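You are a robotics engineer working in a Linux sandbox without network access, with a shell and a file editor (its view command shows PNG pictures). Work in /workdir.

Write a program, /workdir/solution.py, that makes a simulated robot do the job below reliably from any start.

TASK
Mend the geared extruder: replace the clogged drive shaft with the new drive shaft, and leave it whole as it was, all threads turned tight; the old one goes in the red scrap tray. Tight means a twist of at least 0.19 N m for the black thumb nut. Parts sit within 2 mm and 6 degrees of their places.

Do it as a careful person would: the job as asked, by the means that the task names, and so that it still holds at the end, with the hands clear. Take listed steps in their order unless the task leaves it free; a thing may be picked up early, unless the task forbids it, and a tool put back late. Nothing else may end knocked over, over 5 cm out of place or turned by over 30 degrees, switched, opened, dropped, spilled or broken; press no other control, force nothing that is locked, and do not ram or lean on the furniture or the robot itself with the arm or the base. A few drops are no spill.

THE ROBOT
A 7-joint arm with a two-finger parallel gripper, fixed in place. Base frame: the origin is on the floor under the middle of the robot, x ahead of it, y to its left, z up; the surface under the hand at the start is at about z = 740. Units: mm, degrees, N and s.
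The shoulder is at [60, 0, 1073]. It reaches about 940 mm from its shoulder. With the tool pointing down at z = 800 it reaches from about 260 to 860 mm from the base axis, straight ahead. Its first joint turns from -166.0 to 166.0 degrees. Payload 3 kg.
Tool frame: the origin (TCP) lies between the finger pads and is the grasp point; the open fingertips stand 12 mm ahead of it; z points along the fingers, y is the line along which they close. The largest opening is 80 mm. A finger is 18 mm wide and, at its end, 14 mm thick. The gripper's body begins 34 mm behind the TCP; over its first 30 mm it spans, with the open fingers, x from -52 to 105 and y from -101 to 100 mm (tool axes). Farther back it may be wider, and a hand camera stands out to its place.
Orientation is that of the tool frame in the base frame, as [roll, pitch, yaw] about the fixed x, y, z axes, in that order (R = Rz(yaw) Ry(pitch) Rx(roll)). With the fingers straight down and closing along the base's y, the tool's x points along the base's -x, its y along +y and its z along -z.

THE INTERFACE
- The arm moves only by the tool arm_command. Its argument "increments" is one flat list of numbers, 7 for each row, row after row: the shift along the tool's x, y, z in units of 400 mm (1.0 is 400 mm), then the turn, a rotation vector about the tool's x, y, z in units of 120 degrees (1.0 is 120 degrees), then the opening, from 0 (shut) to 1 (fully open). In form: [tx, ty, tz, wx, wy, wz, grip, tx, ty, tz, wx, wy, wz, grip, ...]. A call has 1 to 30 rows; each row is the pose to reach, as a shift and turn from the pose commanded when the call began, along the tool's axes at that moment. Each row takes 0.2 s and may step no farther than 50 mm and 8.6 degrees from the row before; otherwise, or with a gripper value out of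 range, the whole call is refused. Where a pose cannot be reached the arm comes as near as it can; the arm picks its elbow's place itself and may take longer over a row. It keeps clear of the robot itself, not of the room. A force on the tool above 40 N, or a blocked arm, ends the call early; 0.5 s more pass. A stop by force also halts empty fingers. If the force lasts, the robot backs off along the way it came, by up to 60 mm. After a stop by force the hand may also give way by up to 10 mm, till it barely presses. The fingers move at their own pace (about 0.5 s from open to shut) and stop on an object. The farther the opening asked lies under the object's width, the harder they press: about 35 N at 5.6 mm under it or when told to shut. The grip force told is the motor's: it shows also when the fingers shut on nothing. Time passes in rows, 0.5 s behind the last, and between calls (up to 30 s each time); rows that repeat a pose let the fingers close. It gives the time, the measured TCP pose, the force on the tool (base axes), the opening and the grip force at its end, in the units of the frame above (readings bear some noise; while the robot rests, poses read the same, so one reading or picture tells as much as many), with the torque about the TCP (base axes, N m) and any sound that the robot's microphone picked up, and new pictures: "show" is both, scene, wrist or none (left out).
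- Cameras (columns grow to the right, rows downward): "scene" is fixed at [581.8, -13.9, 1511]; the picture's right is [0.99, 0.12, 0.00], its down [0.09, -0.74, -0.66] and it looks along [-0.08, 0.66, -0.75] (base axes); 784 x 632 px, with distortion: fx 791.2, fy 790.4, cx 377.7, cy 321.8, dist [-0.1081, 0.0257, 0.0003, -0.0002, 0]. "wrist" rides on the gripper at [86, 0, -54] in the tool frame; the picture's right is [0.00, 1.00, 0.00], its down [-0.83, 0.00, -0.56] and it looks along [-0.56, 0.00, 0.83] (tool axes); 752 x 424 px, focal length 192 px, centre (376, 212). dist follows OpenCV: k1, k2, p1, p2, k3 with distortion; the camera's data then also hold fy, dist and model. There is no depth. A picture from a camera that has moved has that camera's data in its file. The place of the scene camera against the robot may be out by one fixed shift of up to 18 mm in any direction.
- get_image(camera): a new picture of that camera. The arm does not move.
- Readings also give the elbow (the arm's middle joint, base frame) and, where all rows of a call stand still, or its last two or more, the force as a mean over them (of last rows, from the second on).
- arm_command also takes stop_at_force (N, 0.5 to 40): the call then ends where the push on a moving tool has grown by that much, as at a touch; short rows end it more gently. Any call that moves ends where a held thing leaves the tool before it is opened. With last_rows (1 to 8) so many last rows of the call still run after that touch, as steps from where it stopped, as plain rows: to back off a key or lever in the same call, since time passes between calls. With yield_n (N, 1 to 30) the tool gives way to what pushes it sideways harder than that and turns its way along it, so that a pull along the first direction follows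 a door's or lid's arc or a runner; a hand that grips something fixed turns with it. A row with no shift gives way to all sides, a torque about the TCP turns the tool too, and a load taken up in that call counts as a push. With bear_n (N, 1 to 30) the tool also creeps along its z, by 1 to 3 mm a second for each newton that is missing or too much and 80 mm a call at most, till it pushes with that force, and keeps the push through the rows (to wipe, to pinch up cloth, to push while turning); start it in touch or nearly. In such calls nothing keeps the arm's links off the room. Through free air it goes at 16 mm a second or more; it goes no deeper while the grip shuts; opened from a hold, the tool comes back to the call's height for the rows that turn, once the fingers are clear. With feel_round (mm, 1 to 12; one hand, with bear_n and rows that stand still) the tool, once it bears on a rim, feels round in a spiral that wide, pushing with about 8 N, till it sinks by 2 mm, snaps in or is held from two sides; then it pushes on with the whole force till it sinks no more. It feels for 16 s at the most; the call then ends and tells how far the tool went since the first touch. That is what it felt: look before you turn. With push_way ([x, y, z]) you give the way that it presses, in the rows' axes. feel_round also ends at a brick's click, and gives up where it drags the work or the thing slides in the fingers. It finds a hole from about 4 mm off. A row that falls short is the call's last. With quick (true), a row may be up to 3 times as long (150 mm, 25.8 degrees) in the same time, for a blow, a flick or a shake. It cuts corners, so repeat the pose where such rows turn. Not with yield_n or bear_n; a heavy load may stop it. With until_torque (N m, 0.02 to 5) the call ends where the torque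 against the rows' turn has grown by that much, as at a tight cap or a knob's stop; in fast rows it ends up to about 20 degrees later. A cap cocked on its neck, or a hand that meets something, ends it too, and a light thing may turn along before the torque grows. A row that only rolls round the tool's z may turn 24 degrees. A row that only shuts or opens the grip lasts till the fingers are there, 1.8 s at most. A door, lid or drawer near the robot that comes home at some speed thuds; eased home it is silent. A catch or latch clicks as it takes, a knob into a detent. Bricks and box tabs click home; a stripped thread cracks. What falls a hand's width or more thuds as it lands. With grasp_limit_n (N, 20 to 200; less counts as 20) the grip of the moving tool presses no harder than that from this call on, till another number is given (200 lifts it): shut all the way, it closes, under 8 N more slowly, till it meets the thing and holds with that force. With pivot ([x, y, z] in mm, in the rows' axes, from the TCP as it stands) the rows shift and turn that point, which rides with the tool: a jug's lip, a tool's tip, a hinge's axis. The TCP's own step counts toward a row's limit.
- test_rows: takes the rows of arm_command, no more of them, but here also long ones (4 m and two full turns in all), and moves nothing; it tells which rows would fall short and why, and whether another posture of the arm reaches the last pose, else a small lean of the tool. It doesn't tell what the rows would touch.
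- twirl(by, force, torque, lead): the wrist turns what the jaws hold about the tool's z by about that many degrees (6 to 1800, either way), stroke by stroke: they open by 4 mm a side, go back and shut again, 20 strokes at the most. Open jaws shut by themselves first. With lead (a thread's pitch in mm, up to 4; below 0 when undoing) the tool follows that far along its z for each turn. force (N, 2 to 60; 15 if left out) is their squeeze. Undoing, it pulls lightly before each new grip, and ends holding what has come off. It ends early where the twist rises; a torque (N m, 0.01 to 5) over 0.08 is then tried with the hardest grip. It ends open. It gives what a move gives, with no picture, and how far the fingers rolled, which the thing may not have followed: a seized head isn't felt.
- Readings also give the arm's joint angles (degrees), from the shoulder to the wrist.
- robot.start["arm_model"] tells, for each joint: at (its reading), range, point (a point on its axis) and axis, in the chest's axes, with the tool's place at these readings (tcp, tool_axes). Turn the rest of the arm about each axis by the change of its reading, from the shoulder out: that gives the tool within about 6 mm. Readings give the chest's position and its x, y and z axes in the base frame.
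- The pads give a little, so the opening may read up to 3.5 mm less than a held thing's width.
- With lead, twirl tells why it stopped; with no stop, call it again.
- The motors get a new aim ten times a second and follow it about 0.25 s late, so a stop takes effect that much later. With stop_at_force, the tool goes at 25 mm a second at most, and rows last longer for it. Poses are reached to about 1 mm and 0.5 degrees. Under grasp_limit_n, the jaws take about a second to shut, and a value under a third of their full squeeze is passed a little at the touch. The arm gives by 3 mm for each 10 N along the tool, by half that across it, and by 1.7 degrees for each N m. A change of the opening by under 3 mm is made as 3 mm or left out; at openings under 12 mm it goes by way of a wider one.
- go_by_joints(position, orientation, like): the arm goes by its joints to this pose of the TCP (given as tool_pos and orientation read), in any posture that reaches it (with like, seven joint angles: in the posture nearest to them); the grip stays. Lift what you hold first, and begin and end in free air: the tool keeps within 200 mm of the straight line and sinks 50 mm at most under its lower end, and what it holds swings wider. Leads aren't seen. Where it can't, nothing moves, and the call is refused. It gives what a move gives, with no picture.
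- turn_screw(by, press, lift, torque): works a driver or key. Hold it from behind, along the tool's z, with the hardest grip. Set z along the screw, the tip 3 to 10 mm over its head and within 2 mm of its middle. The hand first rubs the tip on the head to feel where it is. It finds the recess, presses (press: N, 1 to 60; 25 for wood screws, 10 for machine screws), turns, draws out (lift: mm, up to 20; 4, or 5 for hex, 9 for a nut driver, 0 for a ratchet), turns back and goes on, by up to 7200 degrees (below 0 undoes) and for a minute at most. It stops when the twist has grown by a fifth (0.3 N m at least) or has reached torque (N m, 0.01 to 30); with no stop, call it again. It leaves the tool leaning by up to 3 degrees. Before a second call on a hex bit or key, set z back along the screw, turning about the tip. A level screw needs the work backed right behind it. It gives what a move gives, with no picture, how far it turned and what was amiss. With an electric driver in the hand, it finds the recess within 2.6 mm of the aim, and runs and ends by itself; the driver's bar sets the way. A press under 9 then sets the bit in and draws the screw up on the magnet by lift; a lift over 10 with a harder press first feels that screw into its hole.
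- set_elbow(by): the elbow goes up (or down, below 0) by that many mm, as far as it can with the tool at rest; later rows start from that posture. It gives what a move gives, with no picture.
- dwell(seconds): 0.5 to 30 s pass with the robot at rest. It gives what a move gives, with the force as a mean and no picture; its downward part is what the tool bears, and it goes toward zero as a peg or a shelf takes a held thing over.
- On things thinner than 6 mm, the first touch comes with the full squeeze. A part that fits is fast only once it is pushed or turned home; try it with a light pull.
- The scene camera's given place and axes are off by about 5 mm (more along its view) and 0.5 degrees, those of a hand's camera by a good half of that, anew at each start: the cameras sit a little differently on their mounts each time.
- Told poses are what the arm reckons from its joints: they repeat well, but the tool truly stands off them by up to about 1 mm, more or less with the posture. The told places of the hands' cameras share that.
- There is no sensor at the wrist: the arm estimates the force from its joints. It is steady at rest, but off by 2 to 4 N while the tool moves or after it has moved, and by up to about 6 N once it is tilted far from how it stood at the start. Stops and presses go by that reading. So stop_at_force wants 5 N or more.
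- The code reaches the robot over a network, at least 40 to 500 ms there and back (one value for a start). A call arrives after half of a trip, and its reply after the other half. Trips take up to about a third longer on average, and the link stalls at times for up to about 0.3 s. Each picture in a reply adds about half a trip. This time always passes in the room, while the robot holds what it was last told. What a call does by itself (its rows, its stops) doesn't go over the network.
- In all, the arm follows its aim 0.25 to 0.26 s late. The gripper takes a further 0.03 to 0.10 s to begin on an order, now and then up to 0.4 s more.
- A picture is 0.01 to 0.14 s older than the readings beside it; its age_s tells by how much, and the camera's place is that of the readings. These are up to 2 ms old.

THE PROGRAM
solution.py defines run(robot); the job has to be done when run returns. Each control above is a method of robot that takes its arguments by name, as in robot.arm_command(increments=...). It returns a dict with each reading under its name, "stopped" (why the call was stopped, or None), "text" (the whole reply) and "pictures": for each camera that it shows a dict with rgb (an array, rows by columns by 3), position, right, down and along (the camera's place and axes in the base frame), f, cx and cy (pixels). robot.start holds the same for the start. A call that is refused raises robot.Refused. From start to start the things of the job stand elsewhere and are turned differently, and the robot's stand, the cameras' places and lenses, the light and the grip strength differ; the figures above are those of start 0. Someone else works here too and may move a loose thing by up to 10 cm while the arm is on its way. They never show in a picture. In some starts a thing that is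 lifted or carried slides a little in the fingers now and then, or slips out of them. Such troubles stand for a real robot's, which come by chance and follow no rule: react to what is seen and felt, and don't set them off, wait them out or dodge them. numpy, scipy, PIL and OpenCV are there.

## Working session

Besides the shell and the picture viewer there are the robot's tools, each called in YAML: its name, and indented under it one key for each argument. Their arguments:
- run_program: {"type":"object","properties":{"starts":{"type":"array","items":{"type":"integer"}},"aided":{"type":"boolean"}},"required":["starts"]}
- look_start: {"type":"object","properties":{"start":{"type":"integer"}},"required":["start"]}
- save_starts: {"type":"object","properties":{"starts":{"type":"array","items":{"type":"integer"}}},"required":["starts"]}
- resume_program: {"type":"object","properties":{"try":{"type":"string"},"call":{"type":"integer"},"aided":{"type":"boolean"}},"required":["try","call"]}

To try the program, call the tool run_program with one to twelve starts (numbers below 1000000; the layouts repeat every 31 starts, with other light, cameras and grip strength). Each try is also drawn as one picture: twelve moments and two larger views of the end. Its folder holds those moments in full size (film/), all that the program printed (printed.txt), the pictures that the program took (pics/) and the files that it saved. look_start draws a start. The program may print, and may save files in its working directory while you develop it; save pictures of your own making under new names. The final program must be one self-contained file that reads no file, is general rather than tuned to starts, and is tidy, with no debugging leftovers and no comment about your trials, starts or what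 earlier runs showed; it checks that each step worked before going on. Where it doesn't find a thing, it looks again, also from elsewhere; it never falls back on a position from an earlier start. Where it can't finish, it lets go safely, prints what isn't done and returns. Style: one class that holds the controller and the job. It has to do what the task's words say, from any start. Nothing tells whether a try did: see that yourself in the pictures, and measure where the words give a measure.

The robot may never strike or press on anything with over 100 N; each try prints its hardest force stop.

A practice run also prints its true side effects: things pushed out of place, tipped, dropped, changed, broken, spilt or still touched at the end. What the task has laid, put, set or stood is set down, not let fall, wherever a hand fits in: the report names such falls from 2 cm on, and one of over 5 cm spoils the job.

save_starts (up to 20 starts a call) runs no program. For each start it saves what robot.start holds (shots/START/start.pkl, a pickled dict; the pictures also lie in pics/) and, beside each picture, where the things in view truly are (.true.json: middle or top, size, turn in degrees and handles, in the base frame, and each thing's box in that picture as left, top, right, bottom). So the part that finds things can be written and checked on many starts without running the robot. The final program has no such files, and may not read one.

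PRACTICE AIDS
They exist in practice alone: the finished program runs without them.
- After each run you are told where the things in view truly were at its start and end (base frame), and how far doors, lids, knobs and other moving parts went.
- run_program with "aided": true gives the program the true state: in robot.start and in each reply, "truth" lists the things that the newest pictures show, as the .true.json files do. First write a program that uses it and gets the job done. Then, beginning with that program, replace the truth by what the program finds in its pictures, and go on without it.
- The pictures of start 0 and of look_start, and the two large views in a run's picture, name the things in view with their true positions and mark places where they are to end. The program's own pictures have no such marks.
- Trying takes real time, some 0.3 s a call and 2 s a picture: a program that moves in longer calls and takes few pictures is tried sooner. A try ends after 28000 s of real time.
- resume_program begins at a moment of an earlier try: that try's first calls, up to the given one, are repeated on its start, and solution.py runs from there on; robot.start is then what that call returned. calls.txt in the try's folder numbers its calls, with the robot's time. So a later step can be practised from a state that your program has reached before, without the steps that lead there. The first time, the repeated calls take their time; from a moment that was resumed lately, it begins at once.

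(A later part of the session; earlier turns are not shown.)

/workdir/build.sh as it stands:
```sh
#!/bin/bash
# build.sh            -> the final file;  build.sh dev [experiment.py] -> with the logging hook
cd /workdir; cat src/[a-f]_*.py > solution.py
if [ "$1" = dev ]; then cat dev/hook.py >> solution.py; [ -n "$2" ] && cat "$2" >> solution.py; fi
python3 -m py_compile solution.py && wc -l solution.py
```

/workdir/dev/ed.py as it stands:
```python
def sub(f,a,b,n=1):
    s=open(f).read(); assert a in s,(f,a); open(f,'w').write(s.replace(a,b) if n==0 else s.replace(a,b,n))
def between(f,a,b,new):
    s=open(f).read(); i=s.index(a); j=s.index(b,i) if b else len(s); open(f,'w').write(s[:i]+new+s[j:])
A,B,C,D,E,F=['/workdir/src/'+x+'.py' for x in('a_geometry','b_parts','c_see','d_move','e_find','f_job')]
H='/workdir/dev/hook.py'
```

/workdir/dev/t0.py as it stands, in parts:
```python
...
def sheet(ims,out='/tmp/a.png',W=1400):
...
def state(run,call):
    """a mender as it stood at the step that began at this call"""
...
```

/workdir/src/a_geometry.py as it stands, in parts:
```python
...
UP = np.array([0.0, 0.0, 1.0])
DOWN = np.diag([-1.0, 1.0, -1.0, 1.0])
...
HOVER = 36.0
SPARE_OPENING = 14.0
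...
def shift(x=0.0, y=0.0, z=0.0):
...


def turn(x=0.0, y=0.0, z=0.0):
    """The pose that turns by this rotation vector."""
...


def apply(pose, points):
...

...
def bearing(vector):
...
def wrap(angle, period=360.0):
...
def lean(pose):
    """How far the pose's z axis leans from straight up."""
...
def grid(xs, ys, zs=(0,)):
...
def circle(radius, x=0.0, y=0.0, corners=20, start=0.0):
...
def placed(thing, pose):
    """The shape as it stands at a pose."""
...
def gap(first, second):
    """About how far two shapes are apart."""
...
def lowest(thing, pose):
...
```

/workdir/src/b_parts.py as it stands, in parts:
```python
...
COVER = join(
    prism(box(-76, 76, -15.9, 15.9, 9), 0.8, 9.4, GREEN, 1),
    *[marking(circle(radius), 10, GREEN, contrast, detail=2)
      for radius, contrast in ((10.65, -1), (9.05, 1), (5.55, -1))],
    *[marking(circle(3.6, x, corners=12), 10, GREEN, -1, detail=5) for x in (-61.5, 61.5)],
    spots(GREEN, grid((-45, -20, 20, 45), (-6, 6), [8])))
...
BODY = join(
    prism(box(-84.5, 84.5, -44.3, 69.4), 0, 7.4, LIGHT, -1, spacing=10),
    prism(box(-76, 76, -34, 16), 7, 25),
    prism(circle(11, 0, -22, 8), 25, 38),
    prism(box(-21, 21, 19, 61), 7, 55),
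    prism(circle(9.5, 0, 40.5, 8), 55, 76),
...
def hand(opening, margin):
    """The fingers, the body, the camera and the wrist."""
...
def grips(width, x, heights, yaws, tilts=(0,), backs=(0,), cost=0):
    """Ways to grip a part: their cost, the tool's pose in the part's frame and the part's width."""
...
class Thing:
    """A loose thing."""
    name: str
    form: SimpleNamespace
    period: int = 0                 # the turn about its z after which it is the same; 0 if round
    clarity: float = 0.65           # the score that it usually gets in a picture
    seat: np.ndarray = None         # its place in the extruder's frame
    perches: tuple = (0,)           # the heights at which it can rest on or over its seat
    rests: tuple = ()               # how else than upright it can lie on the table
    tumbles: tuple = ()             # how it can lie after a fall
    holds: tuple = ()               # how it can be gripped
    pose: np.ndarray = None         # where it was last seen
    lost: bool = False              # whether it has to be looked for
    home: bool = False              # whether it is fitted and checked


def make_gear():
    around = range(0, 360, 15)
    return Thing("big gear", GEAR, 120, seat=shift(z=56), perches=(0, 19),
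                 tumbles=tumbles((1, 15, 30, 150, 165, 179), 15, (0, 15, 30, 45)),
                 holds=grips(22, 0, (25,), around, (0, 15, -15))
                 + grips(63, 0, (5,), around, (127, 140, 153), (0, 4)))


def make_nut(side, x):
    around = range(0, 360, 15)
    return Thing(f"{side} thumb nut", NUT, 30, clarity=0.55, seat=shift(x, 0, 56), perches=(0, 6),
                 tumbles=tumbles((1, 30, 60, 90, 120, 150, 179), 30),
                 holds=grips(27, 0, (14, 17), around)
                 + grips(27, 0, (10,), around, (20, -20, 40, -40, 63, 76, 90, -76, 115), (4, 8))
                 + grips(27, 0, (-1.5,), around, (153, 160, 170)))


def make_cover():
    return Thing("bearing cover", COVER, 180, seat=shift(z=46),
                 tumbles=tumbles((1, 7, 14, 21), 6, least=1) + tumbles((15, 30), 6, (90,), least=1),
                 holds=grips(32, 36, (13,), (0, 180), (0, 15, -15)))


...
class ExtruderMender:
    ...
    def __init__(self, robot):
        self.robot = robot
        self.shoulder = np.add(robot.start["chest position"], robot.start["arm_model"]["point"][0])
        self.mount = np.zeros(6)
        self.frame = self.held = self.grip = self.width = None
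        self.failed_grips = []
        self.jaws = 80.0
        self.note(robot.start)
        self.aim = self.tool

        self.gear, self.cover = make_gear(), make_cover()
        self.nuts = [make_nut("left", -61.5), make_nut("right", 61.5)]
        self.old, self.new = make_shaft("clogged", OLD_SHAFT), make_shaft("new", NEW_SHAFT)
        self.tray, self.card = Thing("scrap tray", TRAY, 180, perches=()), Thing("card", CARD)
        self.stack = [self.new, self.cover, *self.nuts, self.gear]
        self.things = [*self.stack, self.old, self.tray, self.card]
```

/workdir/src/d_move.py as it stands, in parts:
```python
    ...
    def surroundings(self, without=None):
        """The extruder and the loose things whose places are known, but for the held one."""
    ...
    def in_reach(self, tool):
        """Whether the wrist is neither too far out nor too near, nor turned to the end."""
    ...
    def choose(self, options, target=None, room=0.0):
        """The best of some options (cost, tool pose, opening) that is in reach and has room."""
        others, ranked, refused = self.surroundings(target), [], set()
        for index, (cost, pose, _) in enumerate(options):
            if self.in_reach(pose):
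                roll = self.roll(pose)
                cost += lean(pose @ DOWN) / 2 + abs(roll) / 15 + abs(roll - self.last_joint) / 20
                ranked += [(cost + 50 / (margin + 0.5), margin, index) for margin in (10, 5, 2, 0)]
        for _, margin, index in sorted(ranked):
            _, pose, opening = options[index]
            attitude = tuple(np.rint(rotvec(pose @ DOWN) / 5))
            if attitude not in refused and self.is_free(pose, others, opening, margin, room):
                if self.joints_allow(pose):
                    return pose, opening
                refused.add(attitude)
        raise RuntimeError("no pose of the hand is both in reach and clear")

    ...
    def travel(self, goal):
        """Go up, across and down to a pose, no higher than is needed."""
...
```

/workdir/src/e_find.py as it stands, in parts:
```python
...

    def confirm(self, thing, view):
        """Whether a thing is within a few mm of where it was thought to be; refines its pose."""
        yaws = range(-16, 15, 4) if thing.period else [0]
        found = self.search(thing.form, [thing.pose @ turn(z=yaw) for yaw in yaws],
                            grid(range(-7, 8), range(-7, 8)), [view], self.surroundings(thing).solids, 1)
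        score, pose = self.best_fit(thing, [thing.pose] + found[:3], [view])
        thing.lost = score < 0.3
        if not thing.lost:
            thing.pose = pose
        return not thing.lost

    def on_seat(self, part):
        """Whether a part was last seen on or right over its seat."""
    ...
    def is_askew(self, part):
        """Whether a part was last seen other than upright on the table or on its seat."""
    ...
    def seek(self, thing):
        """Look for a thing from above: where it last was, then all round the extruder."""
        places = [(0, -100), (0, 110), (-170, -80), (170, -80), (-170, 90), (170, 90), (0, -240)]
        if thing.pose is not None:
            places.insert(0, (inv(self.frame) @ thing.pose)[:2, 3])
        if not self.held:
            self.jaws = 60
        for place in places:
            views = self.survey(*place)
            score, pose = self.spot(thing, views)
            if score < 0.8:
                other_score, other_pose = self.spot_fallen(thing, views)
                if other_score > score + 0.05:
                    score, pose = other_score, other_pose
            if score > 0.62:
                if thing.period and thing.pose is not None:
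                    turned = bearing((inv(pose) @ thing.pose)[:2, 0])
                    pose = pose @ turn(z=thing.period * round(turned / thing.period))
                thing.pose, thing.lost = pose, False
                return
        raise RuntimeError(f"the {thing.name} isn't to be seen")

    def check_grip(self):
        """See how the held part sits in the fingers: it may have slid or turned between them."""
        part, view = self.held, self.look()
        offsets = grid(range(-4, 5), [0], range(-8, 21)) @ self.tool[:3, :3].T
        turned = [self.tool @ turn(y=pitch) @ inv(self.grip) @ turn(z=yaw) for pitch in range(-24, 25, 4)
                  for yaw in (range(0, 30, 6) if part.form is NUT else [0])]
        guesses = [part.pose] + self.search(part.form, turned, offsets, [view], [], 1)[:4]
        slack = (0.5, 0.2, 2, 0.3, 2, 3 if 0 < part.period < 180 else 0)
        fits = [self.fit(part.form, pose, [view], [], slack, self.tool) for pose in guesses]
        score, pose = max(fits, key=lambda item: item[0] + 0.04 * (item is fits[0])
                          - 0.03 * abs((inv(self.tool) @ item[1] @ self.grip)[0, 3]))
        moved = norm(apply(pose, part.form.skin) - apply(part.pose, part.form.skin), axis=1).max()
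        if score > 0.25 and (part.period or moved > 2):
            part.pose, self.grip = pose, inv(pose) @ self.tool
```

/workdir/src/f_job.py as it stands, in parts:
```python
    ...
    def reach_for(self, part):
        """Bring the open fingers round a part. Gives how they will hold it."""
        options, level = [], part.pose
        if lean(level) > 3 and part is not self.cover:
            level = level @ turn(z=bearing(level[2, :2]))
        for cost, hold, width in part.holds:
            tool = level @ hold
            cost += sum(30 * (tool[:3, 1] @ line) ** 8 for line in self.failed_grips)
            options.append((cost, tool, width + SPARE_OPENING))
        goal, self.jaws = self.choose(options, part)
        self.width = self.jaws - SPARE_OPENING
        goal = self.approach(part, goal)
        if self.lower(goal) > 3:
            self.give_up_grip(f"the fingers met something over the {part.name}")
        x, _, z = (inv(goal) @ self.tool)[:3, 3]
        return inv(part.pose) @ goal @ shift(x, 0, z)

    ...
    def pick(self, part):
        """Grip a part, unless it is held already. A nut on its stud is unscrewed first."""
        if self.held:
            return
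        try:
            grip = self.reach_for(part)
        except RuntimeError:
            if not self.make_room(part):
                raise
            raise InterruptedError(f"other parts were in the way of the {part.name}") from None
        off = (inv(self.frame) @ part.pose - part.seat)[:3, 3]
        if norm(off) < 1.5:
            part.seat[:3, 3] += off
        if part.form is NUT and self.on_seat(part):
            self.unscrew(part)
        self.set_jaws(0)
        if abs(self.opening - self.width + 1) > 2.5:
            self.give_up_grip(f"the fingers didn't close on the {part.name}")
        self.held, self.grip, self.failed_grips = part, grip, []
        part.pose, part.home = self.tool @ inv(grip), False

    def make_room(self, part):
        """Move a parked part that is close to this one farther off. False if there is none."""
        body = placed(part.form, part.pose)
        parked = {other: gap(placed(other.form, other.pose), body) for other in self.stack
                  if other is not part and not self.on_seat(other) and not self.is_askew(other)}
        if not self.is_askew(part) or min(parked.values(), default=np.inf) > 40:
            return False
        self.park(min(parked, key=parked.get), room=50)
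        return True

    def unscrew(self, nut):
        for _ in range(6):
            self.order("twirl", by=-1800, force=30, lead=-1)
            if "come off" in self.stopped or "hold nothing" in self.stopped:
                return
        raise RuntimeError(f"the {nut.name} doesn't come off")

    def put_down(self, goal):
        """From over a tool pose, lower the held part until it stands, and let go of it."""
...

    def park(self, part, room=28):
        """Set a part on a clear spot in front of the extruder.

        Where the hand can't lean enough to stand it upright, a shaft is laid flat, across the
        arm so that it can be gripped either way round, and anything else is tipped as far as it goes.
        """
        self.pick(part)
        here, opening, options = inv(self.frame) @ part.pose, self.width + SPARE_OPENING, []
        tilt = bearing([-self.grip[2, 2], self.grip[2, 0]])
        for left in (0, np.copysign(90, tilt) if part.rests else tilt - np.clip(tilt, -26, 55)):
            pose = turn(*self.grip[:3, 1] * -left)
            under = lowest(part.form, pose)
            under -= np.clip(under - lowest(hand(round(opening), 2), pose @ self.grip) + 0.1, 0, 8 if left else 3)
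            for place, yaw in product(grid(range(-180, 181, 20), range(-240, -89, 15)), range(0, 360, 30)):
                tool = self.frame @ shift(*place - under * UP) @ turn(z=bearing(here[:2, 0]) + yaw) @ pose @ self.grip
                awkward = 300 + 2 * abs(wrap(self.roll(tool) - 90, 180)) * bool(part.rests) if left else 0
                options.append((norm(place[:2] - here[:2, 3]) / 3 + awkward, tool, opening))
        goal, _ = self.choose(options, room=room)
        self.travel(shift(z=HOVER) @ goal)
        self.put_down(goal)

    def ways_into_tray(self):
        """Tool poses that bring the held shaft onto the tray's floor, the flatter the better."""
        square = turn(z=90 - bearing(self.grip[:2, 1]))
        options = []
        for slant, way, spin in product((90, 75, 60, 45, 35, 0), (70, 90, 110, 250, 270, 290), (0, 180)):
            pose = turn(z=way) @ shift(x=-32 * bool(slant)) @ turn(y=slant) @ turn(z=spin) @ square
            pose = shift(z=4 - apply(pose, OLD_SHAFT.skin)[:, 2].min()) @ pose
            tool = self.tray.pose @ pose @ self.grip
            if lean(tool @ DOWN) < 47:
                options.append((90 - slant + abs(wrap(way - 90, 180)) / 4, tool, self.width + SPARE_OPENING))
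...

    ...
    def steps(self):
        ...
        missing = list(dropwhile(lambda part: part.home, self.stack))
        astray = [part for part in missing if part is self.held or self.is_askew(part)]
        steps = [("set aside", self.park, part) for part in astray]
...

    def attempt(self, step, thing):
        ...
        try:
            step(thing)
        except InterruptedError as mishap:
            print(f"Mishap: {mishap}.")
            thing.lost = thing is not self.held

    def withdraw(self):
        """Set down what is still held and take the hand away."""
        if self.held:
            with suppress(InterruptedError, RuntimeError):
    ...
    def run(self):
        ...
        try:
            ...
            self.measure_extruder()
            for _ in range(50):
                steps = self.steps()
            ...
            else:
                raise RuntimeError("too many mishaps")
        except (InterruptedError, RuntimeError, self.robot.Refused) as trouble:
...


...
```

```bash
cd /workdir/dev; cat > t28.py <<'EOF'
exec(open('/workdir/dev/t0.py').read())
ims=[]
for run in sys.argv[1:]:
    log=open(f'/workdir/runs/{run}/log.txt').read(); call=int(re.findall(r'(\d+) t\d+ STEP',log)[-1])
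    m,V,part=state(run,call); others=m.surroundings(part); out=[]
    print(run,part.name,{t.name[:5]:(apply(inv(m.frame),t.pose[:3,3]).round().tolist(),round(bearing((inv(m.frame)@t.pose)[:2,0])),round(lean(t.pose))) for t in m.things[:-1]})
    level=part.pose@turn(z=bearing(part.pose[2,:2])) if lean(part.pose)>3 and part is not m.cover else part.pose
    for c,h,w in part.holds:
        T=level@h; H=hand(round(w+14),0)
        if lean(T@DOWN)<55 and m.in_reach(T): out.append((round(float(gap(placed(H,T),others)),1),round(float(lowest(H,T)-740),1),int(c),round(lean(T@DOWN))))
    print('  ',len(out),sorted(out,key=lambda o:-min(o[:2]))[:4])
    S=np.full((330,480,3),255,'u1')
    for k,f in enumerate([placed(BODY,m.frame)]+[placed(t.form,t.pose) for t in m.things[:-1]]):
        for p in apply(inv(m.frame),f.skin): cv2.circle(S,(int(p[0]+220),int(90-p[1])),1,(255,0,0) if k and m.things[k-1] is part else (0,0,0),-1)
    ims.append(S)
sheet(ims,W=960)
EOF
OMP_NUM_THREADS=1 python3 t28.py 046_start3{5,6,7,9};  for s in 35 36 37 39; do ./lg 046_start$s 250 | grep "FALLEN\|STEP park" | sed 's/\[\(0\.[0-9]*, \)\{3,\}0\.[0-9]*\]//' | tail -n +4 | cut -c1-120; done
```

```text
046_start35 bearing cover {'new d': ([-106.0, -105.0, 0.0], 45, 0), 'beari': ([-1.0, -88.0, 5.0], 13, 19), 'left ': ([-141.0, -60.0, 0.0], 61, 0), 'right': ([100.0, -90.0, 0.0], 17, 0), 'big g': ([20.0, -105.0, 0.0], 0, 0), 'clogg': ([-0.0, 0.0, 16.0], 0, 0), 'scrap': ([154.0, 21.0, 0.0], -162, 0)}
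   6 [(-21.8, -8.1, 15, 24), (-22.8, -6.3, 0, 19), (-23.4, -8.1, 15, 24), (-25.0, -8.1, 15, 24)]
046_start36 bearing cover {'new d': ([-0.0, -0.0, 16.0], -1, 0), 'beari': ([37.0, -81.0, 0.0], 15, 0), 'left ': ([-80.0, -90.0, 0.0], 8, 0), 'right': ([81.0, -89.0, 0.0], 22, 0), 'big g': ([0.0, -105.0, 0.0], 0, 0), 'clogg': ([204.0, 46.0, 13.0], -21, 88), 'scrap': ([204.0, 17.0, 0.0], 180, 0)}
   6 [(-8.4, -1.2, 15, 15), (-13.2, -1.2, 15, 15), (-15.6, 0.7, 0, 0), (-17.6, -1.2, 15, 15)]
046_start37 right thumb nut {'new d': ([0.0, 0.0, 16.0], 0, 0), 'beari': ([0.0, 0.0, 46.0], 0, 0), 'left ': ([-62.0, -0.0, 56.0], 23, 0), 'right': ([86.0, -103.0, 0.0], 59, 0), 'big g': ([140.0, -90.0, 0.0], 0, 0), 'clogg': ([-22.0, -115.0, 14.0], 130, 91), 'scrap': ([10.0, -106.0, 0.0], 105, 0)}
   186 [(-3.4, -0.0, 48, 40), (-3.8, 2.0, 28, 20), (-3.8, 2.0, 28, 20), (-3.9, -0.0, 48, 40)]
046_start39 bearing cover {'new d': ([-0.0, -0.0, 16.0], 0, 0), 'beari': ([84.0, -113.0, 8.0], 34, 26), 'left ': ([-80.0, -90.0, 0.0], 7, 0), 'right': ([80.0, -90.0, 0.0], 9, 0), 'big g': ([0.0, -105.0, 0.0], 0, 0), 'clogg': ([204.0, 39.0, 13.0], -16, 88), 'scrap': ([205.0, 17.0, 0.0], -180, 0)}
   6 [(9.4, -7.7, 0, 26), (5.2, -7.8, 0, 26), (7.8, -9.4, 15, 30), (10.2, -9.4, 15, 30)]
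68 t473 STEP park bearing cover
84 t520 SPOT_FALLEN bearing cover  [ -1.2 -88. 5.3] yaw 12.9 lean 19.2 err [-1. -0.6 -1. ] true yaw 13 tilt 158
84 t520 STEP park bearing cover
75 t490 STEP park bearing cover
75 t535 STEP park bearing cover
91 t599 SPOT_FALLEN bearing cover  [ 15.1 -141.4 28.6] yaw 20.0 lean 4.4 err [ 0.6 -2.1 -0.7] true yaw 20 tilt 0
91 t599 STEP park bearing cover
133 t725 SPOT_FALLEN clogged shaft  [ -21.8 -115.3 14. ] yaw 130.2 lean 91.3 err [ 0.9 -0.8 -1. ] true yaw -76 tilt 90
70 t475 STEP park bearing cover
142 t622 SPOT_FALLEN bearing cover  [ 84.5 -113.2 7.9] yaw 33.8 lean 26.4 err [-0.1 0.2 0.7] true yaw 34 tilt 28
142 t622 STEP park bearing cover
```

View /tmp/a.png

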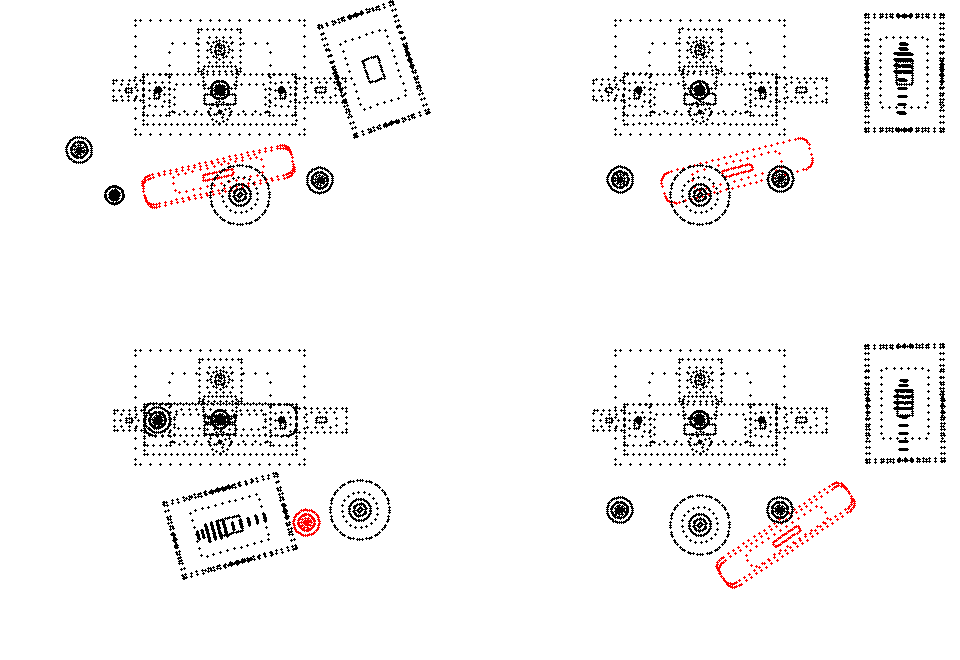

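```bash
cd /workdir/dev; python3 - <<'EOF'
from ed import *
sub(B,'''    perches: tuple = (0,) ''','''    berth: tuple = (0, -150)        # where it is best set aside, so that none is carried over another
    perches: tuple = (0,) ''')
sub(B,'seat=shift(z=56), perches=(0, 19),','seat=shift(z=56), berth=(0, -205), perches=(0, 19),')
sub(B,'seat=shift(x, 0, 56), perches=(0, 6),','seat=shift(x, 0, 56), berth=(2.4 * x, -110),\n                 perches=(0, 6),')
sub(B,'''    return Thing("bearing cover", COVER, 180, seat=shift(z=46),
                 tumbles=tumbles((1, 7, 14, 21), 6, least=1) + tumbles((15, 30), 6, (90,), least=1),
                 holds=grips(32, 36, (13,), (0, 180), (0, 15, -15)))''','''    holds = [hold for cost, x in ((0, 36), (20, -36), (30, 58), (30, -58), (40, 10))
             for hold in grips(32, x, (13,), (0, 180), (0, 15, -15), (0, 2, 4), cost)]
    return Thing("bearing cover", COVER, 180, seat=shift(z=46), berth=(0, -105),
                 tumbles=tumbles((1, 7, 14, 21), 6, least=1) + tumbles((15, 30), 6, (90,), least=1),
                 holds=[(cost + 2 * abs(roll), shift(z=5) @ turn(x=roll) @ shift(z=-5) @ pose, width)
                        for cost, pose, width in holds for roll in (0, 12, -12, 24, -24)])''')
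sub(D,'raise RuntimeError("no pose of the hand','raise InterruptedError("no pose of the hand')
sub(E,'''    def confirm(self, thing, view):''','''    def confirm(self, thing, *views):''')
sub(E,'''grid(range(-7, 8), range(-7, 8)), [view], self''','''grid(range(-7, 8), range(-7, 8)), views, self''')
sub(E,'''[thing.pose] + found[:3], [view])''','''[thing.pose] + found[:3], views)''')
between(E,'''            if score > 0.62:''','''    def check_grip''','''            if score > 0.62:
                break
        else:
            raise RuntimeError(f"the {thing.name} isn't to be seen")
        if thing.period and thing.pose is not None:
            turned = bearing((inv(pose) @ thing.pose)[:2, 0])
            pose = pose @ turn(z=thing.period * round(turned / thing.period))
        thing.pose, thing.lost = pose, False
        for other in self.neighbours(thing, 15):
            self.confirm(other, *views)

    def neighbours(self, thing, distance):
        """The parts that lie off their seats within this distance of a thing, the nearest first."""
        body = placed(thing.form, thing.pose)
        apart = {part: gap(placed(part.form, part.pose), body) for part in self.stack
                 if part not in (thing, self.held) and not part.lost and not self.on_seat(part)}
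        return sorted((part for part in apart if apart[part] < distance), key=apart.get)

''')
between(F,'''        try:
            grip = self.reach_for(part)''','''        off = (inv''','''        grip = self.reach_for(part)
''')
between(F,'''    def make_room''','''    def unscrew''','')
sub(F,'''        goal, self.jaws = self.choose(options, part)
''','''        try:
            goal, self.jaws = self.choose(options, part)
        except InterruptedError:
            self.crowding = [] if self.on_seat(part) else self.neighbours(part, 40)[:1]
            raise
''')
between(F,'''    def park''','''    def ways_into_tray''','''    def park(self, part):
        """Set a part on a clear spot in front of the extruder.

        Where the hand can't lean enough to stand it upright, a shaft is laid flat, across the
        arm so that it can be gripped either way round, and anything else is tipped as far as it goes.
        """
        room, self.crowding = 50 if part in self.crowding else 28, []
        self.pick(part)
        heading = bearing((inv(self.frame) @ part.pose)[:2, 0])
        tilt = bearing([-self.grip[2, 2], self.grip[2, 0]])
        tilt = tilt - np.copysign(90, tilt) if part.rests else np.clip(tilt, -26, 55)
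        tipped = turn(z=bearing(self.grip[:2, 1]) - 90) @ DOWN @ turn(y=tilt) @ inv(self.grip)
        tipped[:3, 3] = 0
        opening, options = self.width + SPARE_OPENING, []
        for pose, fall in ((shift(), 3), (tipped, 8)):
            under = lowest(part.form, pose)
            under -= np.clip(under - lowest(hand(round(opening), 2), pose @ self.grip) + 0.1, 0, fall)
            for place, yaw in product(grid(range(-180, 181, 20), range(-240, -89, 15)), range(0, 360, 30)):
                tool = self.frame @ shift(*place - under * UP) @ turn(z=heading + yaw) @ pose @ self.grip
                cost = norm(place[:2] - part.berth) / 3
                if pose is tipped:
                    cost += 300 + 2 * abs(wrap(self.roll(tool) - 90, 180)) * bool(part.rests)
                options.append((cost, tool, opening))
        goal, _ = self.choose(options, room=room)
        self.travel(shift(z=HOVER) @ goal)
        self.put_down(goal)

''')
sub(F,'''        astray = [part for part in missing if part is self.held or self.is_askew(part)]''','''        astray = self.crowding + [part for part in missing if part is self.held or self.is_askew(part)]''')
sub(B,'self.failed_grips = []','self.failed_grips, self.crowding = [], []')
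sub(F,'''            step(thing)
        except InterruptedError as mishap:
            print(f"Mishap: {mishap}.")
            thing.lost = thing is not self.held
''','''            step(thing)
        except InterruptedError as mishap:
            print(f"Mishap: {mishap}.")
            thing.lost = thing is not self.held
            thing.mishaps += 1
            if thing.mishaps > 7:
                raise RuntimeError(f"too many mishaps with the {thing.name}") from mishap
''')
sub(B,'''    home: bool = False ''','''    mishaps: int = 0                # how often a step with it went wrong
    home: bool = False ''')
sub(F,'range(50)','range(70)')
sub(F,'raise RuntimeError("too many mishaps")','raise RuntimeError("the steps get no further")')
EOF
cd ..;  ./build.sh dev /tmp/x.py
```

```text
1340 solution.py
```

run_program:
  starts: [35,36,37,39]
  aided: true

```text
start 35: the program ran to its end; ended at 723 s after 175 calls; force stops 0; side effects: none; picture: runs/047_start35/film.png
truly, at the start (base frame, mm): idler bearing middle [578.0, 508.0, 775.0], turned -45.0 degrees; new drive shaft middle [445.0, 523.0, 775.0], turned 12.0 degrees; green bearing cover middle [594.0, 523.0, 791.0], turned -45.0 degrees; small white gear middle [623.0, 552.0, 807.0], turned 45.0 degrees; big white gear middle [594.0, 523.0, 808.0], turned -45.0 degrees; black thumb nut middle [550.0, 567.0, 803.0], turned -45.0 degrees; black thumb nut middle [638.0, 479.0, 803.0], turned -45.0 degrees; clogged drive shaft middle [594.0, 523.0, 790.0], turned -45.0 degrees; red scrap tray top [717.0, 428.0, 744.0], turned 153.0 degrees; brown pizza box right front ear middle [769.0, 85.0, 741.0], turned to -0.0 degrees (shut 90.0, open 0.0); brown pizza box inner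 wall middle [806.0, 198.0, 741.0], turned to 0.0 degrees (shut 90.0, open 0.0)
truly, at the end (base frame, mm): idler bearing middle [578.0, 508.0, 775.0], turned -45.0 degrees; new drive shaft middle [594.0, 523.0, 790.0], turned 14.0 degrees; green bearing cover middle [544.0, 455.0, 745.0], turned -49.0 degrees; small white gear middle [623.0, 552.0, 807.0], turned 45.0 degrees; big white gear middle [446.0, 376.0, 752.0], turned -45.0 degrees; black thumb nut middle [451.0, 558.0, 747.0], turned -121.0 degrees; black thumb nut middle [628.0, 350.0, 747.0], turned 127.0 degrees; clogged drive shaft middle [713.0, 420.0, 753.0], turned -28.0 degrees; red scrap tray top [718.0, 429.0, 744.0], turned 153.0 degrees; red scrap tray middle [718.0, 429.0, 754.0], turned 153.0 degrees; orange shaft holder middle [484.0, 654.0, 747.0], turned -45.0 degrees; leaflet middle [725.0, 739.0, 873.0], turned -54.0 degrees; narrow terminal block middle [363.0, 754.0, 754.0], turned -45.0 degrees; brown pizza box inner wall middle [806.0, 198.0, 741.0], turned to 0.0 degrees (shut 90.0, open 0.0); wide terminal block middle [339.0, 778.0, 754.0], turned -45.0 degrees; brown pizza box wall top middle [825.0, 179.0, 741.0], turned to -0.0 degrees (shut 90.0, open 0.0)
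truly, parts that move: brown pizza box right front ear turns from 90 (shut) to 0 (open) degrees: -0 at the start, -0 to -0 on the way, -0 at the end; brown pizza box inner wall turns from 90 (shut) to 0 (open) degrees: 0 at the start, 0 to 0 on the way, 0 at the end; brown pizza box wall top turns from 90 (shut) to 0 (open) degrees: -0 at the start, -0 to -0 on the way, -0 at the end; brown pizza box left front ear turns from 90 (shut) to 0 (open) degrees: -0 at the start, -0 to -0 on the way, -0 at the end; brown pizza box front wall turns from 90 (shut) to 0 (open) degrees: -0 at the start, -0 to -0 on the way, -0 at the end
Mishap: the right thumb nut slipped out of the fingers.
Mishap: the left thumb nut slipped out of the fingers.
Mishap: the bearing cover slipped out of the fingers.
Mishap: no pose of the hand is both in reach and clear.
Mishap: the right thumb nut slipped out of the fingers.
Mishap: no pose of the hand is both in reach and clear.
Mishap: no pose of the hand is both in reach and clear.
Mishap: no pose of the hand is both in reach and clear.
Mishap: no pose of the hand is both in reach and clear.
Mishap: no pose of the hand is both in reach and clear.
Mishap: no pose of the hand is both in reach and clear.
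Giving up: too many mishaps with the bearing cover. Not done: fit the bearing cover; fit the left thumb nut; tighten the left thumb nut; fit the right thumb nut; tighten the right thumb nut; fit the big gear.
t 723.3 calls 175 cpu 117

start 36: the program ran to its end; ended at 766 s after 190 calls; force stops 0; side effects: none; picture: runs/047_start36/film.png
truly, at the start (base frame, mm): idler bearing middle [50.0, 668.0, 775.0], turned 0.0 degrees; new drive shaft middle [174.0, 739.0, 775.0], turned 55.0 degrees; green bearing cover middle [50.0, 690.0, 791.0], turned 0.0 degrees; small white gear middle [50.0, 731.0, 807.0], turned 90.0 degrees; big white gear middle [50.0, 690.0, 808.0], turned 0.0 degrees; black thumb nut middle [-12.0, 690.0, 803.0], turned 0.0 degrees; black thumb nut middle [112.0, 690.0, 803.0], turned 0.0 degrees; clogged drive shaft middle [50.0, 690.0, 790.0], turned 0.0 degrees; red scrap tray top [255.0, 705.0, 744.0], turned 0.0 degrees; red scrap tray middle [255.0, 705.0, 754.0], turned 0.0 degrees; brown pizza box inner wall middle [430.0, 610.0, 741.0], turned to 0.0 degrees (shut 90.0, open 0.0); brown pizza box right front ear middle [484.0, 504.0, 741.0], turned to -0.0 degrees (shut 90.0, open 0.0); brown pizza box wall top middle [457.0, 610.0, 741.0], turned to -0.0 degrees (shut 90.0, open 0.0); brown pizza box front wall middle [485.0, 610.0, 741.0], turned to -0.0 degrees (shut 90.0, open 0.0)
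truly, at the end (base frame, mm): idler bearing middle [50.0, 668.0, 775.0], turned 0.0 degrees; new drive shaft middle [50.0, 690.0, 790.0], turned 57.0 degrees; green bearing cover middle [50.0, 617.0, 745.0], turned -2.0 degrees; small white gear middle [50.0, 731.0, 807.0], turned 90.0 degrees; big white gear middle [48.0, 481.0, 752.0], turned 0.0 degrees; black thumb nut middle [-90.0, 571.0, 747.0], turned -131.0 degrees; black thumb nut middle [191.0, 569.0, 747.0], turned -131.0 degrees; clogged drive shaft middle [255.0, 697.0, 753.0], turned 0.0 degrees; red scrap tray top [255.0, 705.0, 744.0], turned 0.0 degrees; orange shaft holder middle [-120.0, 705.0, 747.0], turned 0.0 degrees; red scrap tray middle [255.0, 705.0, 754.0], turned 0.0 degrees; leaflet middle [98.0, 957.0, 873.0], turned -2.0 degrees; narrow terminal block middle [-276.0, 690.0, 754.0], turned 0.0 degrees; wide terminal block middle [-310.0, 690.0, 754.0], turned 0.0 degrees; white thumb nut middle [-295.0, 785.0, 747.0], turned 0.0 degrees; brown pizza box inner wall middle [430.0, 610.0, 741.0], turned to 0.0 degrees (shut 90.0, open 0.0)
truly, parts that move: brown pizza box inner wall turns from 90 (shut) to 0 (open) degrees: 0 at the start, 0 to 0 on the way, 0 at the end; brown pizza box right front ear turns from 90 (shut) to 0 (open) degrees: -0 at the start, -0 to -0 on the way, -0 at the end; brown pizza box wall top turns from 90 (shut) to 0 (open) degrees: -0 at the start, -0 to -0 on the way, -0 at the end; brown pizza box front wall turns from 90 (shut) to 0 (open) degrees: -0 at the start, -0 to -0 on the way, -0 at the end; brown pizza box left front ear turns from 90 (shut) to 0 (open) degrees: -0 at the start, -0 to -0 on the way, -0 at the end
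Mishap: the right thumb nut slipped out of the fingers.
Mishap: the left thumb nut slipped out of the fingers.
Mishap: the bearing cover slipped out of the fingers.
Mishap: no pose of the hand is both in reach and clear.
Mishap: no pose of the hand is both in reach and clear.
Mishap: no pose of the hand is both in reach and clear.
Mishap: no pose of the hand is both in reach and clear.
Mishap: no pose of the hand is both in reach and clear.
Mishap: no pose of the hand is both in reach and clear.
Mishap: no pose of the hand is both in reach and clear.
Giving up: too many mishaps with the bearing cover. Not done: fit the bearing cover; fit the left thumb nut; tighten the left thumb nut; fit the right thumb nut; tighten the right thumb nut; fit the big gear.
t 765.8 calls 190 cpu 103

start 37: the program ran to its end; ended at 1660 s after 395 calls; force stops 0; side effects: none; picture: runs/047_start37/film.png
truly, at the start (base frame, mm): idler bearing middle [100.0, 718.0, 775.0], turned 0.0 degrees; new drive shaft middle [-50.0, 693.0, 775.0], turned -102.0 degrees; green bearing cover middle [100.0, 740.0, 791.0], turned 0.0 degrees; small white gear middle [100.0, 781.0, 807.0], turned 90.0 degrees; big white gear middle [100.0, 740.0, 808.0], turned 0.0 degrees; black thumb nut middle [38.0, 740.0, 803.0], turned 0.0 degrees; black thumb nut middle [162.0, 740.0, 803.0], turned 0.0 degrees; clogged drive shaft middle [100.0, 740.0, 790.0], turned 0.0 degrees; red scrap tray top [112.0, 634.0, 744.0], turned -75.0 degrees; red scrap tray middle [112.0, 634.0, 754.0], turned -75.0 degrees
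truly, at the end (base frame, mm): idler bearing middle [100.0, 718.0, 775.0], turned 0.0 degrees; new drive shaft middle [100.0, 740.0, 790.0], turned -125.0 degrees; green bearing cover middle [100.0, 740.0, 791.0], turned 0.0 degrees; small white gear middle [100.0, 781.0, 807.0], turned 91.0 degrees; big white gear middle [100.0, 740.0, 808.0], turned -1.0 degrees; black thumb nut middle [38.0, 740.0, 803.0], turned 173.0 degrees; black thumb nut middle [162.0, 740.0, 803.0], turned -9.0 degrees; clogged drive shaft middle [114.0, 633.0, 753.0], turned -75.0 degrees; red scrap tray top [113.0, 634.0, 744.0], turned -75.0 degrees; red scrap tray middle [113.0, 634.0, 754.0], turned -75.0 degrees; orange shaft holder middle [-74.0, 761.0, 747.0], turned 3.0 degrees; leaflet middle [125.0, 1014.0, 873.0], turned -3.0 degrees; narrow terminal block middle [-226.0, 740.0, 754.0], turned 0.0 degrees; wide terminal block middle [-260.0, 740.0, 754.0], turned 0.0 degrees; white thumb nut middle [-245.0, 835.0, 747.0], turned 0.0 degrees; white plug holder middle [-280.0, 740.0, 745.0], turned 0.0 degrees
truly, parts that move: brown pizza box inner wall turns from 90 (shut) to 0 (open) degrees: 0 at the start, 0 to 0 on the way, 0 at the end; brown pizza box wall top turns from 90 (shut) to 0 (open) degrees: -0 at the start, -0 to -0 on the way, -0 at the end; brown pizza box right front ear turns from 90 (shut) to 0 (open) degrees: -0 at the start, -0 to -0 on the way, -0 at the end; brown pizza box left front ear turns from 90 (shut) to 0 (open) degrees: -0 at the start, -0 to -0 on the way, -0 at the end; brown pizza box front wall turns from 90 (shut) to 0 (open) degrees: -0 at the start, -0 to -0 on the way, -0 at the end
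Mishap: the right thumb nut slipped out of the fingers.
Mishap: the left thumb nut slipped out of the fingers.
Mishap: the bearing cover slipped out of the fingers.
Mishap: the bearing cover slipped out of the fingers.
Mishap: the new drive shaft slipped out of the fingers.
Mishap: the fingers met something over the new drive shaft.
Mishap: the fingers met something over the new drive shaft.
Mishap: the fingers met something over the new drive shaft.
Mishap: the left thumb nut isn't where it was last seen.
The extruder is mended.
t 1660.0 calls 395 cpu 269

start 39: the program ran to its end; ended at 739 s after 176 calls; force stops 0; side effects: none; picture: runs/047_start39/film.png
truly, at the start (base frame, mm): idler bearing middle [100.0, 668.0, 775.0], turned 0.0 degrees; new drive shaft middle [177.0, 782.0, 775.0], turned -68.0 degrees; green bearing cover middle [100.0, 690.0, 791.0], turned 0.0 degrees; small white gear middle [100.0, 731.0, 807.0], turned 90.0 degrees; big white gear middle [100.0, 690.0, 808.0], turned 0.0 degrees; black thumb nut middle [38.0, 690.0, 803.0], turned 0.0 degrees; black thumb nut middle [162.0, 690.0, 803.0], turned 0.0 degrees; clogged drive shaft middle [100.0, 690.0, 790.0], turned 0.0 degrees; red scrap tray top [305.0, 705.0, 744.0], turned 0.0 degrees; orange shaft holder middle [-70.0, 705.0, 747.0], turned 0.0 degrees; narrow terminal block middle [-226.0, 690.0, 754.0], turned 0.0 degrees; wide terminal block middle [-260.0, 690.0, 754.0], turned 0.0 degrees
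truly, at the end (base frame, mm): idler bearing middle [100.0, 668.0, 775.0], turned 0.0 degrees; new drive shaft middle [100.0, 690.0, 790.0], turned -60.0 degrees; green bearing cover middle [100.0, 607.0, 745.0], turned -1.0 degrees; small white gear middle [100.0, 731.0, 807.0], turned 90.0 degrees; big white gear middle [103.0, 481.0, 752.0], turned 0.0 degrees; black thumb nut middle [-41.0, 577.0, 747.0], turned -172.0 degrees; black thumb nut middle [240.0, 584.0, 747.0], turned -169.0 degrees; clogged drive shaft middle [304.0, 692.0, 753.0], turned 1.0 degrees; red scrap tray top [305.0, 705.0, 744.0], turned 0.0 degrees; orange shaft holder middle [-70.0, 705.0, 747.0], turned 0.0 degrees; red scrap tray middle [305.0, 705.0, 754.0], turned 0.0 degrees; leaflet middle [138.0, 949.0, 873.0], turned 10.0 degrees; narrow terminal block middle [-226.0, 690.0, 754.0], turned 0.0 degrees; wide terminal block middle [-260.0, 690.0, 754.0], turned 0.0 degrees; brown pizza box inner wall middle [480.0, 610.0, 741.0], turned to 0.0 degrees (shut 90.0, open 0.0); white thumb nut middle [-245.0, 785.0, 747.0], turned 0.0 degrees
truly, parts that move: brown pizza box inner wall turns from 90 (shut) to 0 (open) degrees: 0 at the start, 0 to 0 on the way, 0 at the end; brown pizza box wall top turns from 90 (shut) to 0 (open) degrees: -0 at the start, -0 to -0 on the way, -0 at the end; brown pizza box left front ear turns from 90 (shut) to 0 (open) degrees: -0 at the start, -0 to -0 on the way, -0 at the end; brown pizza box front wall turns from 90 (shut) to 0 (open) degrees: -0 at the start, -0 to -0 on the way, -0 at the end
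Mishap: the left thumb nut slipped out of the fingers.
Mishap: the bearing cover slipped out of the fingers.
Mishap: no pose of the hand is both in reach and clear.
Mishap: no pose of the hand is both in reach and clear.
Mishap: no pose of the hand is both in reach and clear.
Mishap: no pose of the hand is both in reach and clear.
Mishap: no pose of the hand is both in reach and clear.
Mishap: no pose of the hand is both in reach and clear.
Mishap: no pose of the hand is both in reach and clear.
Giving up: too many mishaps with the bearing cover. Not done: fit the bearing cover; fit the left thumb nut; tighten the left thumb nut; fit the right thumb nut; tighten the right thumb nut; fit the big gear.
t 739.2 calls 176 cpu 103
```

```bash
cd /workdir; ls; wc -l src/*; cat build.sh
```

```text
__pycache__
build.sh
dev
mont.py
pics
runs
shots
solution.py
src
start0
tab.py
  196 src/a_geometry.py
  185 src/b_parts.py
  172 src/c_see.py
  194 src/d_move.py
  209 src/e_find.py
  294 src/f_job.py
 1250 total
#!/bin/bash
# build.sh            -> the final file;  build.sh dev [experiment.py] -> with the logging hook
cd /workdir; cat src/[a-f]_*.py > solution.py
if [ "$1" = dev ]; then cat dev/hook.py >> solution.py; [ -n "$2" ] && cat "$2" >> solution.py; fi
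python3 -m py_compile solution.py && wc -l solution.py
```

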